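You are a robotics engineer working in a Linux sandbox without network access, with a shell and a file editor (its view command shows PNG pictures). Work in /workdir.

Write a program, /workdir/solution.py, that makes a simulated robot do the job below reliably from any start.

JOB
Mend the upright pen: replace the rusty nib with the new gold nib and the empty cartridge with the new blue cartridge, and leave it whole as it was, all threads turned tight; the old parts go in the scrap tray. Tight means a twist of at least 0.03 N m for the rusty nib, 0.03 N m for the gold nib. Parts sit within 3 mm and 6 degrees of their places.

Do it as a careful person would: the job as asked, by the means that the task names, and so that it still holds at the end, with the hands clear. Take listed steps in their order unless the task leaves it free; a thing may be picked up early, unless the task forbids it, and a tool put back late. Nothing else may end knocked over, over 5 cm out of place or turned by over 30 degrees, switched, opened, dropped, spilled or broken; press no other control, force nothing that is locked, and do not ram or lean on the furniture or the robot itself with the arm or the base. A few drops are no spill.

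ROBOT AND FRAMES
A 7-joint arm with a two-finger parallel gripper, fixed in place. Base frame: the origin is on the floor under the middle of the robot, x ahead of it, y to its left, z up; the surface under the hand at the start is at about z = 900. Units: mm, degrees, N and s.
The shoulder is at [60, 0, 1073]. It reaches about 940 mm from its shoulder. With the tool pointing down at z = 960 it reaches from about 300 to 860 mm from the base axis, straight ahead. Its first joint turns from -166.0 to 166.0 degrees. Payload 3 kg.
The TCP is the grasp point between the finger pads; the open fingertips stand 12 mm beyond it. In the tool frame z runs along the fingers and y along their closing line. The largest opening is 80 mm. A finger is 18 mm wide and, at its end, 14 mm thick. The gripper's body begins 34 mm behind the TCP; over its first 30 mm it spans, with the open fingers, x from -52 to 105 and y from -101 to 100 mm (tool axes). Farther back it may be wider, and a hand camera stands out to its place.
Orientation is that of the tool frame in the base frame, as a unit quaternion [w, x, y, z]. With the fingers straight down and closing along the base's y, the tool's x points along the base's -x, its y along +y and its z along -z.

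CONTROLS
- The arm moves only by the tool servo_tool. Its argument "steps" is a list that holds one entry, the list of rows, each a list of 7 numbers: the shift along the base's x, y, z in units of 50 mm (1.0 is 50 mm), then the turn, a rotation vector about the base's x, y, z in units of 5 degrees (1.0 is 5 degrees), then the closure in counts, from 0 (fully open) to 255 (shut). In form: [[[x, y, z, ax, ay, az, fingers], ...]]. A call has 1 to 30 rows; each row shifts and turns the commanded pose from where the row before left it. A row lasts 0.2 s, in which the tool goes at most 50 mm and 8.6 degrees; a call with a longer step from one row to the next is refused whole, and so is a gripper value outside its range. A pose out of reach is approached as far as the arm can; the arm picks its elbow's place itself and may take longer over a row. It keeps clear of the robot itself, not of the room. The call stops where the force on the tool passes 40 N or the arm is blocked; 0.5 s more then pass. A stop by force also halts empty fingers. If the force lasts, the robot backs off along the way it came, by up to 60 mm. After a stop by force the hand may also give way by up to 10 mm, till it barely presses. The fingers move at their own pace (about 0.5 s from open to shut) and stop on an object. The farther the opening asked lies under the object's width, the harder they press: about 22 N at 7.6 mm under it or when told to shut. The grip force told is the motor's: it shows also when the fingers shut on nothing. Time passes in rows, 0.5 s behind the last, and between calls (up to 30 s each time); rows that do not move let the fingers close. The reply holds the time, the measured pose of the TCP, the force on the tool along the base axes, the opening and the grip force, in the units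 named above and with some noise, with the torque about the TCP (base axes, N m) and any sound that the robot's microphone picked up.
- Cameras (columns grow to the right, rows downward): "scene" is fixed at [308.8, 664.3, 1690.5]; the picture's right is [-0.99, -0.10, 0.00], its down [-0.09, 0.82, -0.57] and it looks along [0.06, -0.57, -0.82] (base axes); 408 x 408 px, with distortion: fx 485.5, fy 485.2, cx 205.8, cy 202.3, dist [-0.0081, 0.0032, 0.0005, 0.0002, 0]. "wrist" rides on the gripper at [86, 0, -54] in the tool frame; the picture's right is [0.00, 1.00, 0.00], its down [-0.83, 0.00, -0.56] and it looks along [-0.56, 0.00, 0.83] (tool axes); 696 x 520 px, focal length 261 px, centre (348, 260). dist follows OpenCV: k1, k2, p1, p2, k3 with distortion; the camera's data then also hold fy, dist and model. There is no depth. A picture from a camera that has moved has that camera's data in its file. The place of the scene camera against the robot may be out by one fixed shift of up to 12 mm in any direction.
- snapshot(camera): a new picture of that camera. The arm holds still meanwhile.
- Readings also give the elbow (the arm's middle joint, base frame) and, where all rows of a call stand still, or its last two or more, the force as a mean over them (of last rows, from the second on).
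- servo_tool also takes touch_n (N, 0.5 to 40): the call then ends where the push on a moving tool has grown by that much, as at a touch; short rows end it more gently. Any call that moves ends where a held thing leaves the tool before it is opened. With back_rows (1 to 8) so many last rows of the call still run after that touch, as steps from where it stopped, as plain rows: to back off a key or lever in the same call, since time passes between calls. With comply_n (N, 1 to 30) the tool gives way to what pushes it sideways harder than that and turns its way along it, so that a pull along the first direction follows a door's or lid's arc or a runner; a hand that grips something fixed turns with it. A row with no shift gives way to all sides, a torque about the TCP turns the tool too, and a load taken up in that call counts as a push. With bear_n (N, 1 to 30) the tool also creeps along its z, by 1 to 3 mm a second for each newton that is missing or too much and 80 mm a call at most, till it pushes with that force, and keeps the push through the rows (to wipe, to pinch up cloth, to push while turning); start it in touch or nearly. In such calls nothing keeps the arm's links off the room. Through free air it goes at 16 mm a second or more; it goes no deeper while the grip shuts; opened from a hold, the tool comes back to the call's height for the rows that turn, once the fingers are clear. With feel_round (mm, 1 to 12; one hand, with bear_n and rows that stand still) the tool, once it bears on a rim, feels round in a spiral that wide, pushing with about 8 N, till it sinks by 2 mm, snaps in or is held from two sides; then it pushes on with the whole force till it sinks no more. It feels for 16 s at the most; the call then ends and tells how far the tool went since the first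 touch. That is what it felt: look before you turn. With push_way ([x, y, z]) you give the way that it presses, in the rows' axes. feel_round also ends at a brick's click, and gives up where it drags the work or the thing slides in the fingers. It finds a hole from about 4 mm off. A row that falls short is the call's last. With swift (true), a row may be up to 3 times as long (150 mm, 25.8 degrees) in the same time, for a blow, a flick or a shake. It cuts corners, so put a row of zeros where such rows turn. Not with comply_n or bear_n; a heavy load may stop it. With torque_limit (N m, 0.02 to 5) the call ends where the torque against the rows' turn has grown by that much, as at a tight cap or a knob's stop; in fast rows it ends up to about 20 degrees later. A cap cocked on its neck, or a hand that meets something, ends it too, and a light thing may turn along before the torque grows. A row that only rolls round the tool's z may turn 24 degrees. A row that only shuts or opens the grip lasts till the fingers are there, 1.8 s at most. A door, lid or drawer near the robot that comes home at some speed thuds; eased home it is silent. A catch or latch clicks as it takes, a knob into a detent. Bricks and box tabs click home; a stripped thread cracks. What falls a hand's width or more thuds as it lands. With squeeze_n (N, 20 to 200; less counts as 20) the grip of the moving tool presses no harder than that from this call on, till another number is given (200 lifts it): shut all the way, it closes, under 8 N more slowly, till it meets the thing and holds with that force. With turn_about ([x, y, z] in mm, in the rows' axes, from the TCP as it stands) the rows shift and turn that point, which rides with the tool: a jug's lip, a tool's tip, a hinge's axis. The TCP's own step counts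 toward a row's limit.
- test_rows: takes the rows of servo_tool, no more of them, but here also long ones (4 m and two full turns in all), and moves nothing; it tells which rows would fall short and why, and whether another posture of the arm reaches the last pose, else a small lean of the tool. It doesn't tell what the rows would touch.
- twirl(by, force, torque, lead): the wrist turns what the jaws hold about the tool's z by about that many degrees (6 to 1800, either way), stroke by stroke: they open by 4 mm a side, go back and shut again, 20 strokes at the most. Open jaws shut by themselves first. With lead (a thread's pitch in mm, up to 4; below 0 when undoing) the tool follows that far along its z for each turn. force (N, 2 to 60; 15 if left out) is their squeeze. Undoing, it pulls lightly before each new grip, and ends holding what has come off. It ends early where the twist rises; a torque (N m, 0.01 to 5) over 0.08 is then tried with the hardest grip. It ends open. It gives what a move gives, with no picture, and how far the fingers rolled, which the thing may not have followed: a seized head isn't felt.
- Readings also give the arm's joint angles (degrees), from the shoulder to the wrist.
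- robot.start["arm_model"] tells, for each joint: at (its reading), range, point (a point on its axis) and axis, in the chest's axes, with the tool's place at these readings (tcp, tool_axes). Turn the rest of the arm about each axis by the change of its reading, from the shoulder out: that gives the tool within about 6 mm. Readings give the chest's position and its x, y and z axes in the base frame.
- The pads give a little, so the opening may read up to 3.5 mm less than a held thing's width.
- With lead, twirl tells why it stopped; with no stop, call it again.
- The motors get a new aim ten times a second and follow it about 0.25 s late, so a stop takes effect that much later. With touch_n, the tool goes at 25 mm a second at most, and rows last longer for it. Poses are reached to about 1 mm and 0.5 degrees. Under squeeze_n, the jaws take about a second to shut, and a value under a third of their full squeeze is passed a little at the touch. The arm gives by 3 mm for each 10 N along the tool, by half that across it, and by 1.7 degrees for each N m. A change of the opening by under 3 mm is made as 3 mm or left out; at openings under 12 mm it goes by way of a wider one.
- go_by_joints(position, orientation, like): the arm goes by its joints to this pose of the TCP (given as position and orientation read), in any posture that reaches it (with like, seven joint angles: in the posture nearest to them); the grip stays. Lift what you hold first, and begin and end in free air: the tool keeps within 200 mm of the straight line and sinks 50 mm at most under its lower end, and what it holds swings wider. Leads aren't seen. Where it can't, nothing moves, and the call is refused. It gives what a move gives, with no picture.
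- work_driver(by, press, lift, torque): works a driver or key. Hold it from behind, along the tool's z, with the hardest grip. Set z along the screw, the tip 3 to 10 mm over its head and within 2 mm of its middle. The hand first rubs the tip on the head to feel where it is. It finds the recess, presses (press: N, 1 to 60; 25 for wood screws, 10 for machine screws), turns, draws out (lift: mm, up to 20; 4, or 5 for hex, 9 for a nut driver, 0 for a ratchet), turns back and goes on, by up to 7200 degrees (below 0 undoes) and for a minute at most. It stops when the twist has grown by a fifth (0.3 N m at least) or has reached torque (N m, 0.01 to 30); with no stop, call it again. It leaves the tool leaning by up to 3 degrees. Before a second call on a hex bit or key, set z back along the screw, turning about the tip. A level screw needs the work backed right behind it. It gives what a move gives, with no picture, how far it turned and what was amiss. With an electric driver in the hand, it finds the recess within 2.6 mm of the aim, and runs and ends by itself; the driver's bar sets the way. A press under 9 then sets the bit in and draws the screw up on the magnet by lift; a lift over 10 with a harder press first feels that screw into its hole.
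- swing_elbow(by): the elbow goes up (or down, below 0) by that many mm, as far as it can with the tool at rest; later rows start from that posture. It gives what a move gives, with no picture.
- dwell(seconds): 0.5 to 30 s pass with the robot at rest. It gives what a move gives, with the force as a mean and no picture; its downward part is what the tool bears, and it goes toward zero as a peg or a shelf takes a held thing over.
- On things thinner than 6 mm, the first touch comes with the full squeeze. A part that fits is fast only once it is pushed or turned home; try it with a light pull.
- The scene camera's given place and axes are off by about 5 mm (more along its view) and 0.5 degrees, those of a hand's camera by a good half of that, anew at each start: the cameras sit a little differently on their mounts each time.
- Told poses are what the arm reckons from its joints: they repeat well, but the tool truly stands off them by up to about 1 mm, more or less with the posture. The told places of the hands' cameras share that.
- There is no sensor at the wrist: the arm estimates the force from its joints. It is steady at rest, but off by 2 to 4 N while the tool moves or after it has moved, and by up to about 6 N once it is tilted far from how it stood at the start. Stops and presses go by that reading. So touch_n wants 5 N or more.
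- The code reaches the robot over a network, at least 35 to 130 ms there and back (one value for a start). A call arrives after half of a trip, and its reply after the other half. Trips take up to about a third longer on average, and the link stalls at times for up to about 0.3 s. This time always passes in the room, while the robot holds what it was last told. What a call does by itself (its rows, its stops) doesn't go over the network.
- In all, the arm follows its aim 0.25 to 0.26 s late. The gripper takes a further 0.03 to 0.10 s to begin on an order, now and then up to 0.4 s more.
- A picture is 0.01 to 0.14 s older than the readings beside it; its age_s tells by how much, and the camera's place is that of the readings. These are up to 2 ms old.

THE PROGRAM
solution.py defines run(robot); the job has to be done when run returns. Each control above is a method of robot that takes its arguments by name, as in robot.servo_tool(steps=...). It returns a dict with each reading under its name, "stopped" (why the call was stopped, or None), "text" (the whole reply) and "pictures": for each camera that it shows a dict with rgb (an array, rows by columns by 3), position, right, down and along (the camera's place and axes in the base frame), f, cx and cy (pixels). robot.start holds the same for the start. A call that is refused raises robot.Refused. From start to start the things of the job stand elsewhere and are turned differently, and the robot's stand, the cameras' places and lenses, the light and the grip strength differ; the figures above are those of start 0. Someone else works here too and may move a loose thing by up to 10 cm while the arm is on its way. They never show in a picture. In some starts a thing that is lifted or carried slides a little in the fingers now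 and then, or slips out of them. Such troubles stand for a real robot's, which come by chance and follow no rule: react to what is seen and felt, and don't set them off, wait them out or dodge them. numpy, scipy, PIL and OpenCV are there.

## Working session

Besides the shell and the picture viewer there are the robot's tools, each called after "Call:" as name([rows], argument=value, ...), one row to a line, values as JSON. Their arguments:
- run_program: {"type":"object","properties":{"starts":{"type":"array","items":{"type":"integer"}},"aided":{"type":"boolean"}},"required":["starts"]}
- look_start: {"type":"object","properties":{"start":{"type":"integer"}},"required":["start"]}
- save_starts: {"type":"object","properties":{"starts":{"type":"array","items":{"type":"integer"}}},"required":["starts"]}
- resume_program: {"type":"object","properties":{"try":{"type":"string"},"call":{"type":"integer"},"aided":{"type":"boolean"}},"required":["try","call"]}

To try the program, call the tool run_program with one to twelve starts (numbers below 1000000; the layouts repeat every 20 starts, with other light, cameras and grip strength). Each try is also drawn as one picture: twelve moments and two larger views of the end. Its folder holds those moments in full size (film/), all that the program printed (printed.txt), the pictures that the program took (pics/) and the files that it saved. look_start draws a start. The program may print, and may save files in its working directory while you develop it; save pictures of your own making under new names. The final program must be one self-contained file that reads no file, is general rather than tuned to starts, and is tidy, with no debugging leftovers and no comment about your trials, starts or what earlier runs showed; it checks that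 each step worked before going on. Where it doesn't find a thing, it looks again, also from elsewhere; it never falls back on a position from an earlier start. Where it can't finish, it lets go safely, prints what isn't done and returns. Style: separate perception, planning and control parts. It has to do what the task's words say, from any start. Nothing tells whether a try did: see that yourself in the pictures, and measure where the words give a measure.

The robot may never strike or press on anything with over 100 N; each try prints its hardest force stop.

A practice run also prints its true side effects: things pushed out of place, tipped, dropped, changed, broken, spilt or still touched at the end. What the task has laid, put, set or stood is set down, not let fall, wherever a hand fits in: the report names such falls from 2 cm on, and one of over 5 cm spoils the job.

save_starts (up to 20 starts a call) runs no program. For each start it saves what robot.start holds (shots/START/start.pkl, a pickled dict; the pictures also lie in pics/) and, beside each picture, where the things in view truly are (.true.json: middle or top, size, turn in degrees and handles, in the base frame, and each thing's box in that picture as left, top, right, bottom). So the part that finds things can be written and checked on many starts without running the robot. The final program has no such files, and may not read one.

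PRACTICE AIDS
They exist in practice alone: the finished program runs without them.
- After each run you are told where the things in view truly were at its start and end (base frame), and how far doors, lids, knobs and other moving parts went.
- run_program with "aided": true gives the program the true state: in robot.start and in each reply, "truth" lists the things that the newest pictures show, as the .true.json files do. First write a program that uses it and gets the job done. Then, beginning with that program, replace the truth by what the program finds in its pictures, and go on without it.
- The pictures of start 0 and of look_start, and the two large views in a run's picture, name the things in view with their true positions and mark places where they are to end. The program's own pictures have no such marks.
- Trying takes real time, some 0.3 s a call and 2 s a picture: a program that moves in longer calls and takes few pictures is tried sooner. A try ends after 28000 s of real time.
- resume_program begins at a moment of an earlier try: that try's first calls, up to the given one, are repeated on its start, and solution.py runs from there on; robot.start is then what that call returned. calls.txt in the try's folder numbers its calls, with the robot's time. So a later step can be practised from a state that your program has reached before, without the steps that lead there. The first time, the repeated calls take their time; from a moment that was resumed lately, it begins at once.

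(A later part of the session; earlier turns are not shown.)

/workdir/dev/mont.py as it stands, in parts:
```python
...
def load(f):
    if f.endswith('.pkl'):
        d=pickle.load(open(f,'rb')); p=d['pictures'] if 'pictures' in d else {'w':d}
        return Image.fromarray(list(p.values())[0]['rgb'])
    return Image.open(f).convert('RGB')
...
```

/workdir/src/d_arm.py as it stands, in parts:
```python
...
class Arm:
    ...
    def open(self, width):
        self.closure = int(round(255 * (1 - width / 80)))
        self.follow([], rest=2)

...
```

```bash
cd /workdir; cat > dev/kin.py <<'EOF'
import pickle, numpy as np
from scipy.spatial.transform import Rotation as Rot
class Kin:
    def __init__(s, st):
        m=st['arm_model']; s.at=np.array(m['at']); c=np.array(st['chest position'])
        s.P=np.array(m['point'])+c; s.A=np.array(m['axis']); s.A/=np.linalg.norm(s.A,axis=1)[:,None]; s.tcp=np.array(m['tcp'])+c; s.T=np.array(m['tool_axes']).T
    def fk(s,q):
        R=np.eye(3); t=np.zeros(3); P=[];A=[]
        for i in range(7):
            P.append(R@s.P[i]+t); A.append(R@s.A[i])
            Ri=Rot.from_rotvec(s.A[i]*(q[i]-s.at[i]),degrees=True).as_matrix()
            t=R@(s.P[i]-Ri@s.P[i])+t; R=R@Ri
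        return np.array(P),np.array(A),R@s.tcp+t,R@s.T
    def caps(s,q):
        P,A,p,T=s.fk(q); w=P[4]; a=A[4]; y=A[5]
        C={'upper':(P[0],P[2],62),'elbow':(P[3]-A[3]*60,P[3]+A[3]*60,65),'fore':(w-384*a,w-260*a,60),'f2':(w-260*a,w-190*a+70*y,45),'plate':(w-200*a+85*y,w+85*y,35),'wrist':(w-10*y,w+75*y,55),
           'l7':(P[6]-A[6]*130,P[6]+A[6]*0,50),'hand':(p-T[:,2]*70-T[:,1]*70,p-T[:,2]*70+T[:,1]*70,40),'cam':(p-T[:,2]*60,p-T[:,2]*60+T[:,0]*90,30),'fing':(p,p-T[:,2]*50,30)}
        return C
    def gap(s,q):
        best=(1e9,'')
        for n,(a,b,r) in s.caps(q).items():
            pts=a+(b-a)*np.linspace(0,1,15)[:,None]
            d=np.linalg.norm(pts[:,:2]-[-175,160],axis=1).min()-r-25
            best=min(best,(d,n))
        return best
if __name__=='__main__':
  for st in (7,9,14):
    k=Kin(pickle.load(open(f'/workdir/shots/{st}/start.pkl','rb')))
    q=k.at.copy(); print(st,q,k.gap(q))
    if st==14: continue
    for W in ([[0,10,0,-20,0,0,0],[25,10,0,-20,0,0,0]],[[5,12,0,-15,0,0,0],[35,12,0,-15,0,0,0]]):
        q0=q
        for w in W:
            q1=q+w; print('  ',w,[ (int(g[0]),g[1]) for g in [k.gap(q0+(q1-q0)*t) for t in np.linspace(0,1,6)]], k.fk(q1)[2].round()); q0=q1
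EOF
python dev/kin.py
```

```text
7 [ 52.77 -39.43  48.85 114.72  28.64  93.3   95.99] (np.float64(1.832663006128442), 'plate')
   [0, 10, 0, -20, 0, 0, 0] [(1, 'plate'), (1, 'plate'), (0, 'plate'), (-3, 'plate'), (-7, 'plate'), (-11, 'plate')] [-220.  404. 1360.]
   [25, 10, 0, -20, 0, 0, 0] [(-11, 'plate'), (7, 'plate'), (11, 'wrist'), (1, 'wrist'), (-1, 'wrist'), (6, 'wrist')] [-365.  248. 1360.]
   [5, 12, 0, -15, 0, 0, 0] [(1, 'plate'), (0, 'plate'), (-1, 'plate'), (-4, 'plate'), (-8, 'plate'), (-13, 'plate')] [-235.  389. 1316.]
   [35, 12, 0, -15, 0, 0, 0] [(-13, 'plate'), (10, 'plate'), (18, 'wrist'), (10, 'wrist'), (15, 'wrist'), (31, 'wrist')] [-390.  190. 1316.]
9 [ 50.97 -49.48  45.83 124.81  33.13  93.66  87.16] (np.float64(-5.09899974576102), 'plate')
   [0, 10, 0, -20, 0, 0, 0] [(-5, 'plate'), (-1, 'plate'), (0, 'plate'), (1, 'plate'), (1, 'plate'), (0, 'plate')] [-195.  384. 1325.]
   [25, 10, 0, -20, 0, 0, 0] [(0, 'plate'), (5, 'wrist'), (-10, 'wrist'), (-21, 'wrist'), (-20, 'wrist'), (-8, 'wrist')] [-334.  240. 1325.]
   [5, 12, 0, -15, 0, 0, 0] [(-5, 'plate'), (-3, 'plate'), (-1, 'plate'), (-1, 'plate'), (-1, 'plate'), (-3, 'plate')] [-205.  369. 1283.]
   [35, 12, 0, -15, 0, 0, 0] [(-3, 'plate'), (8, 'wrist'), (-8, 'wrist'), (-16, 'wrist'), (-7, 'wrist'), (12, 'wrist')] [-354.  187. 1283.]
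14 [ 84.03 -19.45  22.13 114.16   7.25  84.04 104.33] (np.float64(-7.602781638985363), 'plate')
```

```bash
cd /workdir && ls && ls src dev runs && cat src/a_head.py src/d_arm.py
```

```text
dev
pics
runs
shots
solution.py
src
start0
dev:
base.py
collect.py
kin.py
lay.py
mont.py

runs:
002_start0
003_start0
004_start0
005_start0
006_start0
007_start0
008_start0
009_start0
010_start0
011_start0
012_start0
013_start0
014_start0
015_start0
016_start0
017_start0
018_start0
019_start0
020_start0
021_start0
022_start0
023_start0
023_start7
024_start7
025_start7
026_start0
026_start7
027_start14
027_start7
027_start9
028_start7
028_start9
029_start10
030_start7
030_start9
031_start7
031_start9

src:
a_head.py
d_arm.py
"""Mend the upright pen: new cartridge and gold nib in, the old ones into the scrap tray.

Units are mm, degrees, N and N m. Positions are in the robot's base frame unless a name says "tool".
The barrel stands loosely in its stand, so whenever a part has to be pulled or turned against it,
the hand leans the pen until the barrel binds in the stand's bore.
"""
from dataclasses import dataclass

import cv2
import numpy as np
from scipy.optimize import least_squares
from scipy.spatial.transform import Rotation

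UP = np.array([0.0, 0.0, 1.0])


class Trouble(Exception):
    """A step of the job could not be done."""


# ---------------------------------------------------------------------------------------------
# Geometry
# ---------------------------------------------------------------------------------------------

def turn(vector):
    """Rotation matrix of a rotation vector in degrees."""
    return Rotation.from_rotvec(np.asarray(vector, float), degrees=True).as_matrix()


def turn_between(first, second):
    """Rotation vector in degrees, about the base axes, that takes one orientation to another."""
    return Rotation.from_matrix(second @ first.T).as_rotvec(degrees=True)


def heading(angle):
    """Level unit vector at this angle from the base's x."""
    return np.array([np.cos(np.radians(angle)), np.sin(np.radians(angle)), 0.0])


def bearing(vector):
    """Angle of a vector's level part from the base's x."""
    return float(np.degrees(np.arctan2(vector[1], vector[0])))


def wrapped(angle, period=360.0):
    return (angle + period / 2) % period - period / 2


def at_height(point, z):
    return np.array([point[0], point[1], z], float)


def hand_frame(yaw, pitch=0.0):
    """Tool axes with the fingers down, pitched about the closing line so that the camera rises."""
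    return turn(UP * yaw) @ turn([0, pitch, 0]) @ np.diag([-1.0, 1.0, -1.0])


# ---------------------------------------------------------------------------------------------
# Control: the arm
# ---------------------------------------------------------------------------------------------

class Arm:
    """Turns poses into servo rows and keeps track of the commanded pose, which rows build on."""

    ROW_MM, ROW_DEG, MAX_ROWS = 50.0, 5.0, 30

    def __init__(self, robot):
        self.robot = robot
        self.closure = 0
        self.heard = ""
        self.shoulder = np.add(robot.start["chest position"], robot.start["arm_model"]["point"][0])
        self.take(robot.start)
        self.aim_here()

    def take(self, reply):
        self.reply = reply
        self.pos = np.array(reply["position"], float)
        w, x, y, z = reply["orientation"]
        self.rot = Rotation.from_quat([x, y, z, w]).as_matrix()
        self.force = np.array(reply.get("mean force", reply["wrist_force"]), float)
        self.width = reply["width"]
        self.heard += " ".join(line for line in reply["text"].splitlines() if line.startswith("heard"))

    def aim_here(self):
        self.aim_pos, self.aim_rot = self.pos.copy(), self.rot.copy()

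    def side(self, point):
        """Direction in which a point lies from the shoulder."""
        return bearing(point - self.shoulder)

    @property
    def yaw(self):
        """The hand's turn about the vertical, counted through the whole range of the last joint."""
        rough = self.side(self.pos) - self.reply["joint angles"][6]
        return rough + wrapped(bearing(self.aim_rot[:, 1]) - 90 - rough)

    def follow(self, poses, rest=0, **options):
        """One row for each pose, then rows at rest. Tells whether nothing stopped the arm."""
        rows = []
        for pos, rot in poses:
            shift, twist = (pos - self.aim_pos) / self.ROW_MM, turn_between(self.aim_rot, rot) / self.ROW_DEG
            rows.append([*map(float, shift), *map(float, twist), self.closure])
            self.aim_pos, self.aim_rot = np.array(pos, float), rot
        rows += [[0.0] * 6 + [self.closure]] * rest
        for first in range(0, len(rows), self.MAX_ROWS):
            self.take(self.robot.servo_tool(steps=[rows[first:first + self.MAX_ROWS]], **options))
            if self.reply["stopped"] or "out of reach" in self.reply["text"]:
                self.aim_here()
                return False
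        return True

    def line(self, pos=None, rot=None, step=25.0, start=None):
        """Poses along a straight line from the commanded pose (or from start)."""
        pos0, rot0 = start or (self.aim_pos, self.aim_rot)
        shift = np.zeros(3) if pos is None else pos - pos0
        twist = np.zeros(3) if rot is None else turn_between(rot0, rot)
        count = int(np.ceil(max(np.linalg.norm(shift) / step, np.linalg.norm(twist) / 8, 1e-6)))
        return [(pos0 + shift * k / count, turn(twist * k / count) @ rot0) for k in range(1, count + 1)]

    def move(self, pos=None, rot=None, step=25.0, rest=0, **options):
        return self.follow(self.line(pos, rot, step), rest, **options)

    def shift(self, by, step=25.0, rest=0, **options):
        return self.move(self.aim_pos + by, None, step, rest, **options)

    def roll(self, angle, advance=0.0, step=8.0, rest=0):
        """Turn about the tool's own axis (anticlockwise from above) while backing along it."""
        pos, rot, axis = self.aim_pos, self.aim_rot, -self.aim_rot[:, 2]
        count = max(1, int(np.ceil(abs(angle) / step)))
        return self.follow([(pos + axis * advance * k / count, turn(axis * angle * k / count) @ rot)
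                            for k in range(1, count + 1)], rest)

    def unfold(self, pos, yaw):
        """Go by the joints to a pose high over the bench, with the elbow upright."""
        x, y, z, w = Rotation.from_matrix(hand_frame(yaw)).as_quat()
        like = [self.side(pos), -10.0, 0.0, 115.0, 0.0, 77.0, self.side(pos) - yaw]
        self.take(self.robot.go_by_joints(position=[*map(float, pos)], orientation=[*map(float, (w, x, y, z))],
                                          like=[*map(float, like)]))
        self.aim_here()

    def travel(self, pos, yaw, height):
        """Rise to this height, cross to above pos while turning to this yaw, and sink to pos."""
        height = max(height, pos[2])
        yaw0 = self.yaw
        poses = self.line(at_height(self.aim_pos, max(height, self.aim_pos[2])))
        poses += self.line(None, hand_frame(yaw0), start=poses[-1])
        start, way = poses[-1][0], at_height(pos, height) - poses[-1][0]
        count = int(np.ceil(max(np.linalg.norm(way) / 30, abs(yaw - yaw0) / 8, 1)))
        poses += [(start + way * k, hand_frame(yaw0 + (yaw - yaw0) * k)) for k in np.arange(1, count + 1) / count]
        poses += self.line(pos, start=poses[-1])
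        if not self.follow(poses, rest=1):
            raise Trouble("the arm could not get to where it has to work")

    def settle(self, pos, rot, tip=0.0, within=0.35):
        """In free air, creep until the point this far along the fingers is where that pose puts it."""
        goal = pos + rot[:, 2] * tip
        for _ in range(6):
            miss = goal - (self.pos + self.rot[:, 2] * tip)
            twist = turn_between(self.rot, rot)
            if np.linalg.norm(miss[:2]) < within and abs(miss[2]) < 1 and np.linalg.norm(twist) < 0.7:
                break
            twist = twist * (np.linalg.norm(twist) > 0.45)
            swing = np.cross(np.radians(twist), self.rot[:, 2] * tip)
            self.move(self.aim_pos + 0.8 * (miss - swing), turn(twist) @ self.aim_rot, rest=1)
        self.aim_pos, self.aim_rot = self.pos + miss, self.rot.copy()

    def open(self, width):
        self.closure = int(round(255 * (1 - width / 80)))
        self.follow([], rest=2)

    def shut(self):
        self.closure = 255
        self.follow([], rest=4)
```

```bash
cd /workdir && cat dev/collect.py && cat dev/kin.py && cat dev/lay.py && cat dev/mont.py
```

```text
import pickle
def run(robot):
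    arm = Arm(robot); shots = []
    def snap(name):
        r = robot.snapshot(camera='wrist')
        shots.append(dict(name=name, pic=r['pictures']['wrist'], pos=arm.pos, rot=arm.rot, width=arm.width, truth=r['truth'], q=arm.reply['joint angles']))
    def find(name):
        for tr in [s['truth'] for s in shots[::-1]] + [robot.start['truth']]:
            for t in tr:
                if t['name'] == name and 'centre' in t: return t
    pen = np.array(find('pen cap')['centre'], float); phi = arm.side(pen)
    arm.unfold(at_height(pen, 1200), phi + 10); snap('high0')
    pen = np.array(find('pen barrel')['centre'], float)
    for k, y in enumerate((-80, 10, 100, 190)):
        arm.travel(at_height(pen, 1090), phi + y, 1090); snap('pen%d' % k)
    arm.travel(at_height(pen, 1190), phi + 190, 1190); snap('high1')
    arm.travel(at_height(pen, 1090), phi + 55, 1090)
    arm.open(33); snap('w33')
    arm.shut(); snap('w0')
    arm.settle(at_height(pen, 1075), hand_frame(phi + 55))
    arm.move(at_height(pen, 1058), step=1.5, touch_n=5)
    print('touch', arm.pos, arm.force, arm.reply['stopped'])
    shots.append(dict(truth=[], name='touch', pos=arm.pos, rot=arm.rot, force=arm.force))
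    arm.shift(UP * 25); arm.open(33)
    blk = find('blue cartridge'); b = np.array(blk['centre'], float); y0 = blk['yaw'] + 90
    y0 = arm.side(b) + 10 + wrapped(y0 - arm.side(b) - 10, 180)
    for k, y in enumerate((-35, 35)):
        arm.travel(at_height(b, 1050), max(y0 + y, arm.side(b) - 100), 1090); snap('blk%d' % k)
    blk = find('blue cartridge'); print('block moved', np.array(blk['centre']) - b)
    tr = np.array(find('scrap tray')['centre'], float)
    arm.travel(at_height(tr, 1090), arm.side(tr), 1090); snap('tray')
    print('tray moved', np.array(find('scrap tray')['centre']) - tr)
    print([[int(s['q'][i]) for i in (0,2,6)] for s in shots if 'q' in s])
    pickle.dump(dict(start=robot.start, shots=shots), open('data.pkl', 'wb'))
_run = run
def run(robot):
    f = robot.servo_tool
    class R:
        def __getattr__(s, k): return getattr(robot, k)
        def servo_tool(s, **kw):
            r = f(**kw)
            if 'out of' in r['text']: print(len(kw['steps'][0]), r['text'])
            return r
    R.Refused = robot.Refused
    _run(R())
import pickle, numpy as np
from scipy.spatial.transform import Rotation as Rot
class Kin:
    def __init__(s, st):
        m=st['arm_model']; s.at=np.array(m['at']); c=np.array(st['chest position'])
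        s.P=np.array(m['point'])+c; s.A=np.array(m['axis']); s.A/=np.linalg.norm(s.A,axis=1)[:,None]; s.tcp=np.array(m['tcp'])+c; s.T=np.array(m['tool_axes']).T
    def fk(s,q):
        R=np.eye(3); t=np.zeros(3); P=[];A=[]
        for i in range(7):
            P.append(R@s.P[i]+t); A.append(R@s.A[i])
            Ri=Rot.from_rotvec(s.A[i]*(q[i]-s.at[i]),degrees=True).as_matrix()
            t=R@(s.P[i]-Ri@s.P[i])+t; R=R@Ri
        return np.array(P),np.array(A),R@s.tcp+t,R@s.T
    def caps(s,q):
        P,A,p,T=s.fk(q); w=P[4]; a=A[4]; y=A[5]
        C={'upper':(P[0],P[2],62),'elbow':(P[3]-A[3]*60,P[3]+A[3]*60,65),'fore':(w-384*a,w-260*a,60),'f2':(w-260*a,w-190*a+70*y,45),'plate':(w-200*a+85*y,w+85*y,35),'wrist':(w-10*y,w+75*y,55),
           'l7':(P[6]-A[6]*130,P[6]+A[6]*0,50),'hand':(p-T[:,2]*70-T[:,1]*70,p-T[:,2]*70+T[:,1]*70,40),'cam':(p-T[:,2]*60,p-T[:,2]*60+T[:,0]*90,30),'fing':(p,p-T[:,2]*50,30)}
        return C
    def gap(s,q):
        best=(1e9,'')
        for n,(a,b,r) in s.caps(q).items():
            pts=a+(b-a)*np.linspace(0,1,15)[:,None]
            d=np.linalg.norm(pts[:,:2]-[-175,160],axis=1).min()-r-25
            best=min(best,(d,n))
        return best
if __name__=='__main__':
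  for st in (7,9,14):
    k=Kin(pickle.load(open(f'/workdir/shots/{st}/start.pkl','rb')))
    q=k.at.copy(); print(st,q,k.gap(q))
    if st==14: continue
    for W in ([[0,10,0,-20,0,0,0],[25,10,0,-20,0,0,0]],[[5,12,0,-15,0,0,0],[35,12,0,-15,0,0,0]]):
        q0=q
        for w in W:
            q1=q+w; print('  ',w,[ (int(g[0]),g[1]) for g in [k.gap(q0+(q1-q0)*t) for t in np.linspace(0,1,6)]], k.fk(q1)[2].round()); q0=q1
import json, pickle, numpy as np
def truth(s):
    T={}
    for c in ('scene','wrist'):
        d=json.load(open(f'/workdir/shots/{s}/pics/000_{c}.true.json'))
        for t in d['things']:
            if 'centre' in t: T.setdefault(t['name'],t)
    return T
if __name__=='__main__':
  for s in range(20):
    T=truth(s)
    st=pickle.load(open(f'shots/{s}/start.pkl','rb'))
    f=lambda n: ([int(v) for v in T[n]['centre'][:2]], T[n].get('yaw')) if n in T else None
    pen=np.array(T['pen cap']['centre'][:2])
    d=lambda n: int(np.linalg.norm(np.array(T[n]['centre'][:2])-pen)) if n in T else -1
    print(s,'cap',f('pen cap'),'blue',f('blue cartridge'),d('blue cartridge'),'dnib',d('gold nib'),'tray',f('scrap tray'),d('scrap tray'),'tcp',[int(v) for v in st['position']], 'q', [int(v) for v in st['joint angles']])
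import sys, pickle, numpy as np
from PIL import Image, ImageDraw
def load(f):
    if f.endswith('.pkl'):
        d=pickle.load(open(f,'rb')); p=d['pictures'] if 'pictures' in d else {'w':d}
        return Image.fromarray(list(p.values())[0]['rgb'])
    return Image.open(f).convert('RGB')
# mont.py out cols scale crop|- files...
out, cols, sc, crop = sys.argv[1], int(sys.argv[2]), float(sys.argv[3]), sys.argv[4]
ims=[]
for f in sys.argv[5:]:
    im=load(f)
    if crop!='-': im=im.crop(tuple(map(int,crop.split(','))))
    im=im.resize((int(im.width*sc),int(im.height*sc)),Image.BICUBIC)
    ImageDraw.Draw(im).text((3,3),'/'.join(f.split('/')[-3:]),fill=(255,255,0))
    ims.append(im)
w=max(i.width for i in ims);h=max(i.height for i in ims)
W=Image.new('RGB',(w*cols,h*((len(ims)+cols-1)//cols)))
for i,im in enumerate(ims): W.paste(im,(i%cols*w,i//cols*h))
W.save(out)
```

```bash
cd /workdir && python3 dev/lay.py; cat dev/base.py; nproc; free -g; python3 -c "import cv2,scipy,numpy;print(cv2.__version__,scipy.__version__,numpy.__version__)"
```

```text
0 cap ([419, 260], -90.0) blue ([434, 422], -104.0) 162 dnib 207 tray ([420, 110], -90.0) 150 tcp [559, 13, 1184] q [0, -11, 1, 114, 0, 76, 1]
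1 cap ([419, 360], -90.0) blue ([373, 480], -84.0) 128 dnib 172 tray ([420, 210], -90.0) 150 tcp [440, -22, 1257] q [0, -30, -1, 121, -1, 89, -2]
2 cap ([369, 310], -90.0) blue ([327, 478], -92.0) 173 dnib 216 tray ([370, 160], -90.0) 150 tcp [377, 137, 1247] q [16, -37, 4, 127, 2, 89, 20]
3 cap ([369, 260], -90.0) blue ([387, 383], -74.0) 124 dnib 166 tray ([392, 163], -175.0) 99 tcp [446, 192, 1217] q [23, -23, 2, 121, 1, 82, 25]
4 cap ([519, 260], -90.0) blue ([477, 454], -65.0) 198 dnib 242 tray ([520, 110], -90.0) 150 tcp [438, 184, 1213] q [22, -25, 2, 123, 1, 81, 24]
5 cap ([469, 210], -90.0) blue ([341, 334], -90.0) 178 dnib 211 tray ([470, 60], -90.0) 150 tcp [334, 298, 1246] q [42, -27, 3, 120, 1, 87, 45]
6 cap ([419, 160], -90.0) blue ([393, 298], -90.0) 140 dnib 184 tray ([420, 10], -90.0) 150 tcp [459, -83, 1243] q [-8, -26, -2, 120, -1, 86, -10]
7 cap ([183, 480], -45.0) blue ([60, 584], -43.0) 161 dnib 206 tray None -1 tcp [-173, 371, 1238] q [52, -39, 48, 114, 28, 93, 96]
8 cap ([183, 551], -45.0) blue ([56, 557], -43.0) 127 dnib 164 tray ([290, 445], -45.0) 150 tcp [380, 316, 1291] q [40, -17, 3, 105, 1, 92, 43]
9 cap ([183, 480], -45.0) blue ([43, 549], -16.0) 156 dnib 200 tray None -1 tcp [-135, 348, 1208] q [51, -49, 45, 124, 33, 93, 87]
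10 cap ([419, 310], -90.0) blue ([337, 473], -119.0) 182 dnib 211 tray None -1 tcp [215, 436, 1247] q [67, -16, 2, 110, 0, 86, 69]
11 cap ([519, 310], -90.0) blue ([439, 445], -79.0) 156 dnib 199 tray ([520, 160], -90.0) 150 tcp [535, -69, 1255] q [-5, -13, -2, 106, 0, 87, -7]
12 cap ([148, 515], -45.0) blue ([113, 657], -44.0) 146 dnib 185 tray ([255, 410], -45.0) 149 tcp [320, 322, 1261] q [45, -25, 3, 116, 1, 88, 49]
13 cap ([369, 210], -90.0) blue ([271, 224], -87.0) 98 dnib 116 tray ([370, 60], -90.0) 150 tcp [518, -35, 1196] q [-2, -18, -1, 119, 0, 78, -4]
14 cap ([218, 515], -45.0) blue ([106, 493], -72.0) 114 dnib 128 tray None -1 tcp [-102, 431, 1230] q [84, -19, 22, 114, 7, 84, 104]
15 cap ([218, 445], -45.0) blue ([105, 603], -73.0) 194 dnib 237 tray ([325, 339], -45.0) 150 tcp [296, 474, 1187] q [62, -6, 1, 108, 0, 77, 63]
16 cap ([369, 310], -90.0) blue ([281, 330], -77.0) 90 dnib 117 tray None -1 tcp [85, 449, 1239] q [66, -20, 16, 114, 5, 85, 81]
17 cap ([419, 210], -90.0) blue ([350, 369], -98.0) 173 dnib 213 tray ([420, 60], -90.0) 150 tcp [439, 54, 1203] q [2, -32, 4, 130, 2, 81, 5]
18 cap ([369, 310], -90.0) blue ([383, 484], -86.0) 174 dnib 219 tray None -1 tcp [253, 460, 1257] q [64, -10, 2, 102, 0, 87, 66]
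19 cap ([369, 310], -90.0) blue ([387, 485], -93.0) 175 dnib 220 tray ([370, 160], -90.0) 150 tcp [475, 2, 1287] q [0, -23, 0, 111, 0, 92, 0]
import numpy as np, pickle, time
from scipy.spatial.transform import Rotation as Rot

def quat_to_R(q):
    return Rot.from_quat([q[1], q[2], q[3], q[0]]).as_matrix()
def down(yaw):
    return Rot.from_euler('z', yaw, degrees=True).as_matrix() @ np.diag([-1., 1., -1.])
class Arm:
    def __init__(s, robot):
        s.r = robot; s.last = robot.start; s.grip = 0; s.n = 0
    @property
    def p(s): return np.array(s.last['position'], float)
    @property
    def R(s): return quat_to_R(s.last['orientation'])
    @property
    def yaw(s):
        R = s.R; return np.degrees(np.arctan2(-R[0,1], R[1,1]))
    def log(s, tag):
        l = s.last
        print(tag, 't', l['t'], 'p', l['position'], 'yaw %.1f' % s.yaw, 'q', l['orientation'], 'F', l['wrist_force'], 'T', l['wrist_torque'], 'w', l['width'], 'g', l['grip_force'], 'stop', l['stopped'])
    def rows(s, rows, **kw):
        s.last = s.r.servo_tool(steps=[[list(map(float, r)) for r in rows]], **kw); return s.last
    def move(s, p=None, yaw=None, grip=None, step=40., tag='move', hold=0, R=None, **kw):
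        if grip is not None: s.grip = grip
        d = np.zeros(3) if p is None else np.array(p, float) - s.p
        if R is not None:
            rv = Rot.from_matrix(R @ s.R.T).as_rotvec(degrees=True)
        elif yaw is None: rv = np.zeros(3)
        else:
            rv = Rot.from_matrix(down(yaw) @ s.R.T).as_rotvec(degrees=True)
        n = int(max(1, np.ceil(np.linalg.norm(d) / step), np.ceil(np.linalg.norm(rv) / 8.)))
        rows = [list(d / n / 50) + list(rv / n / 5) + [s.grip]] * n + [[0] * 6 + [s.grip]] * hold
        for i in range(0, len(rows), 30):
            s.rows(rows[i:i + 30], **kw)
            if s.last['stopped']: break
        s.log(tag); return s.last
    def snap(s, name, cam='wrist'):
        r = s.r.snapshot(camera=cam)
        pickle.dump(dict(r, arm=s.last), open(f'{name}.pkl', 'wb'))
        return r
def thing(truth, name):
    for t in truth:
        if t['name'] == name and 'centre' in t: return t
def show(r, names=('pen', 'nib', 'cartr', 'spares')):
    tr = r['truth']
    print('    truth:', [(t['name'], t['centre'], t.get('yaw'), t.get('tilt'), t.get('foot_top_z'), t.get('size')) for t in tr if any(n in t['name'] for n in names) and 'centre' in t and 'envel' not in t['name']])
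def brief(r):
    print('    |', ' / '.join(l for l in r['text'].split('\n') if not any(l.startswith(k) for k in ('t:', 'position', 'orientation', 'wrist_', 'width', 'grip_f', 'joint a', 'elbow', 'chest'))), {k: v for k, v in r.items() if k not in ('stopped', 'text', 't', 'position', 'orientation', 'wrist_force', 'wrist_torque', 'width', 'grip_force', 'joint angles', 'elbow', "joints allow a turn about the tool's z of", 'chest position', 'chest axes', 'truth', 'pictures')})
def stepper(a):
    def step(d, tag='', n=1, rot=(0,0,0), hold=2, **kw):
        a.rows([list(np.array(d) / 50 / n) + list(np.array(rot) / 5 / n) + [a.grip]] * n + [[0] * 6 + [a.grip]] * hold, **kw)
        l = a.last
        tilt = Rot.from_matrix(a.R @ down(a.yaw).T).as_rotvec(degrees=True)
        extra = [x for x in l['text'].split('\n') if not any(x.startswith(k) for k in ('t:', 'position', 'orientation', 'wrist_', 'width', 'grip_f', 'joint', 'elbow', 'chest', 'mean'))]
        print(tag, 't', l['t'], 'p', l['position'], 'yaw %.1f tilt %.1f %.1f' % (a.yaw, tilt[0], tilt[1]), 'F', l.get('mean force', l['wrist_force']), 'T', l['wrist_torque'], 'w', l['width'], 'g', l['grip_force'], extra or '')
    return step
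def show(r, names=('pen ', 'nib', 'cartr')):
    tr = r['truth']
    print('    truth:', '; '.join('%s %s y%s t%s z%s' % (t['name'], [int(c) for c in t['centre']], t.get('yaw'), t.get('tilt'), t.get('foot_top_z')) for t in tr if any(n in t['name'] for n in names) and 'centre' in t))
def show(r, names=('barrel', 'rusty', 'empty')):
    tr = r['truth']
    print('    truth:', '; '.join('%s %s y%s t%s z%s' % (t['name'], [int(c) for c in t['centre']], t.get('yaw'), t.get('tilt'), t.get('foot_top_z')) for t in tr if any(n in t['name'] for n in names) and 'centre' in t))
2
               total        used        free      shared  buff/cache   available
Mem:               3           0           3           0           0           3
Swap:              0           0           0
4.12.0 1.16.1 2.3.5
```

View /workdir/start0/pics/000_scene.png

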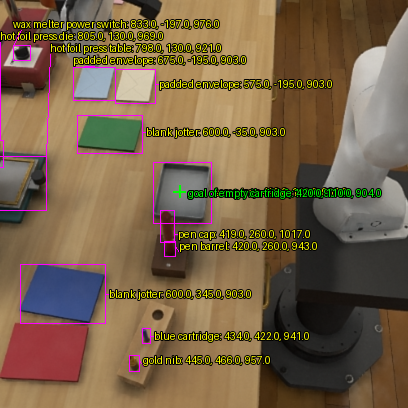

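View /workdir/start0/pics/000_wrist.png

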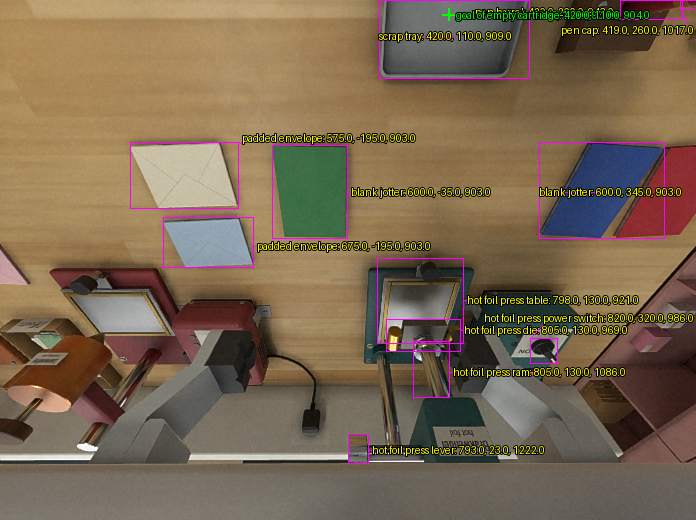

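```bash
cd /workdir && ls runs/031_start7 runs/031_start7/* runs/030_start7 && cat runs/031_start7/printed.txt | cut -c1-260 | head -40; cat runs/030_start7/printed.txt | cut -c1-260 | head -30; python3 - <<'E'
import pickle
st=pickle.load(open('shots/7/start.pkl','rb'))
print(st['arm_model']); print(st['text'][:3000])
E
```

```text
runs/031_start7/calls.txt
runs/031_start7/film.png
runs/031_start7/printed.txt
runs/031_start7/solution.py

runs/030_start7:
calls.txt
film
film.png
pics
printed.txt
solution.py

runs/031_start7:
calls.txt
film
film.png
pics
printed.txt
solution.py

runs/031_start7/film:
00_0s.png
01_0s.png
02_0s.png
03_0s.png
04_0s.png
05_0s.png
06_2s.png
07_2s.png
08_2s.png
09_2s.png
10_2s.png
11_2s.png

runs/031_start7/pics:
000_scene.json
000_scene.png
000_wrist.json
000_wrist.png
(0, 60, 1250) row 2, 3, 4 (row 2: body; short by 355.0 mm; another posture
(0, 60, 1400) row 2, 3, 4 (row 2: body; short by 412.0 mm; another posture
(0, 130, 1250) row 2, 3, 4 (row 2: body; short by 286.0 mm; another posture
(0, 130, 1400) row 2, 3, 4 (row 2: body; short by 349.0 mm; another posture
(0, 200, 1250) row 2, 3, 4 (row 2: body; short by 214.0 mm; another posture
(0, 200, 1400) row 2, 3, 4 (row 2: body; short by 288.0 mm; another posture
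(25, 60, 1250) row 1, 2, 3, 4 (row 1: body; short by 170.0 mm and 76.0 degr
(25, 60, 1400) row 1, 2, 3, 4 (row 1: body; short by 170.0 mm and 76.0 degr
(25, 130, 1250) row 1, 2, 3, 4 (row 1: body; short by 170.0 mm and 76.0 degr
(25, 130, 1400) row 1, 2, 3, 4 (row 1: body; short by 170.0 mm and 76.0 degr
(25, 200, 1250) row 1, 2, 3, 4 (row 1: body; short by 170.0 mm and 76.0 degr
(25, 200, 1400) row 1, 2, 3, 4 (row 1: body; short by 170.0 mm and 76.0 degr
(50, 60, 1250) row 1, 2, 3, 4 (row 1: body; short by 352.0 mm and 105.0 deg
(50, 60, 1400) row 1, 2, 3, 4 (row 1: body; short by 352.0 mm and 105.0 deg
(50, 130, 1250) row 1, 2, 3, 4 (row 1: body; short by 352.0 mm and 105.0 deg
(50, 130, 1400) row 1, 2, 3, 4 (row 1: body; short by 352.0 mm and 105.0 deg
(50, 200, 1250) row 1, 2, 3, 4 (row 1: body; short by 352.0 mm and 105.0 deg
(50, 200, 1400) row 1, 2, 3, 4 (row 1: body; short by 352.0 mm and 105.0 deg
[0.4, 0, 0, 0, 0, 0] eve; [-0.4, 0, 0, 0, 0, 0] eve; [0, 0.4, 0, 0, 0, 0] eve; [0, -0.4, 0, 0, 0, 0] eve; [0, 0, 0.4, 0, 0, 0] wou; [0, 0, -0.4, 0, 0, 0] eve; [0, 0, 0, 0, 0, 4] eve; [0, 0, 0, 0, 0, -4] eve; [0, 0, 0, 2, 0, 0] eve; [0, 0, 0, -2, 0, 0] eve; [0,
[52.8, -39.4, 48.8, 114.7, 28.6, 93.3, 96.0] [-86.0, -89.0, 1351.9] ['elbow: [-86.0, -89.0, 1351.9]', 'out of reach, approached as far as the arm can: row 1']
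[52.8, -39.4, 48.8, 114.7, 28.6, 93.3, 96.0] [-86.0, -89.0, 1351.9] ['elbow: [-86.0, -89.0, 1351.9]', 'out of reach, approached as far as the arm can: row 1']
it found no way there; nothing moved
{'at': [52.77, -39.43, 48.85, 114.72, 28.64, 93.3, 95.99], 'range': [[-164.0, 164.0], [-99.0, 99.0], [-164.0, 164.0], [6.0, 174.0], [-164.0, 164.0], [-33.0, 179.0], [-209.0, 119.0]], 'point': [[60.0, 0.0, 0.0], [60.0, 0.0, 0.0], [-61.4, -159.8, 244.1], [-85.5, -88.8, 278.6], [-164.5, 284.2, 372.6], [-164.5, 284.2, 372.6], [-173.8, 371.6, 265.5]], 'axis': [[0.0, 0.0, 1.0], [-0.7963, 0.605, 0.0], [-0.3842, -0.5057, 0.7724], [-0.8758, -0.065, -0.4782], [-0.1046, 0.9929, 0.0566], [-0.9945, -0.1048, 0.0003], [-0.0002, -0.0009, -1.0]], 'slides': [False, False, False, False, False, False, False], 'tcp': [-173.8, 371.5, 165.5], 'tool_axes': [[-1.0, -0.0004, 0.0002], [-0.0004, 1.0, -0.0009], [-0.0002, -0.0009, -1.0]]}
t: 0.0
position: [-173.7, 371.6, 1238.6]
orientation: [0.0, 0.0, 1.0, -0.001]
wrist_force: [0.0, 0.0, 0.0]
wrist_torque: [0.0, 0.0, 0.0]
width: 80.0
grip_force: 0.1
joint angles: [52.8, -39.4, 48.8, 114.7, 28.6, 93.3, 96.0]
elbow: [-86.0, -89.0, 1351.9]
chest position: [0.0, 0.0, 1072.9]
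chest axes: [[1.0, 0.0, 0.0], [0.0, 1.0, 0.0], [0.0, 0.0, 1.0]]
```

Call:
look_start(start=7)

```text
t: 0.0
position: [-173.7, 371.6, 1238.6]
orientation: [0.0, 0.0, 1.0, -0.001]
wrist_force: [0.0, 0.0, 0.0]
wrist_torque: [0.0, 0.0, 0.0]
width: 80.0
grip_force: 0.1
joint angles: [52.8, -39.4, 48.8, 114.7, 28.6, 93.3, 96.0]
elbow: [-86.0, -89.0, 1351.9]
chest position: [0.0, 0.0, 1072.9]
chest axes: [[1.0, 0.0, 0.0], [0.0, 1.0, 0.0], [0.0, 0.0, 1.0]]
pictures: runs/032_start7/pics/000_scene.png, runs/032_start7/pics/000_wrist.png
```

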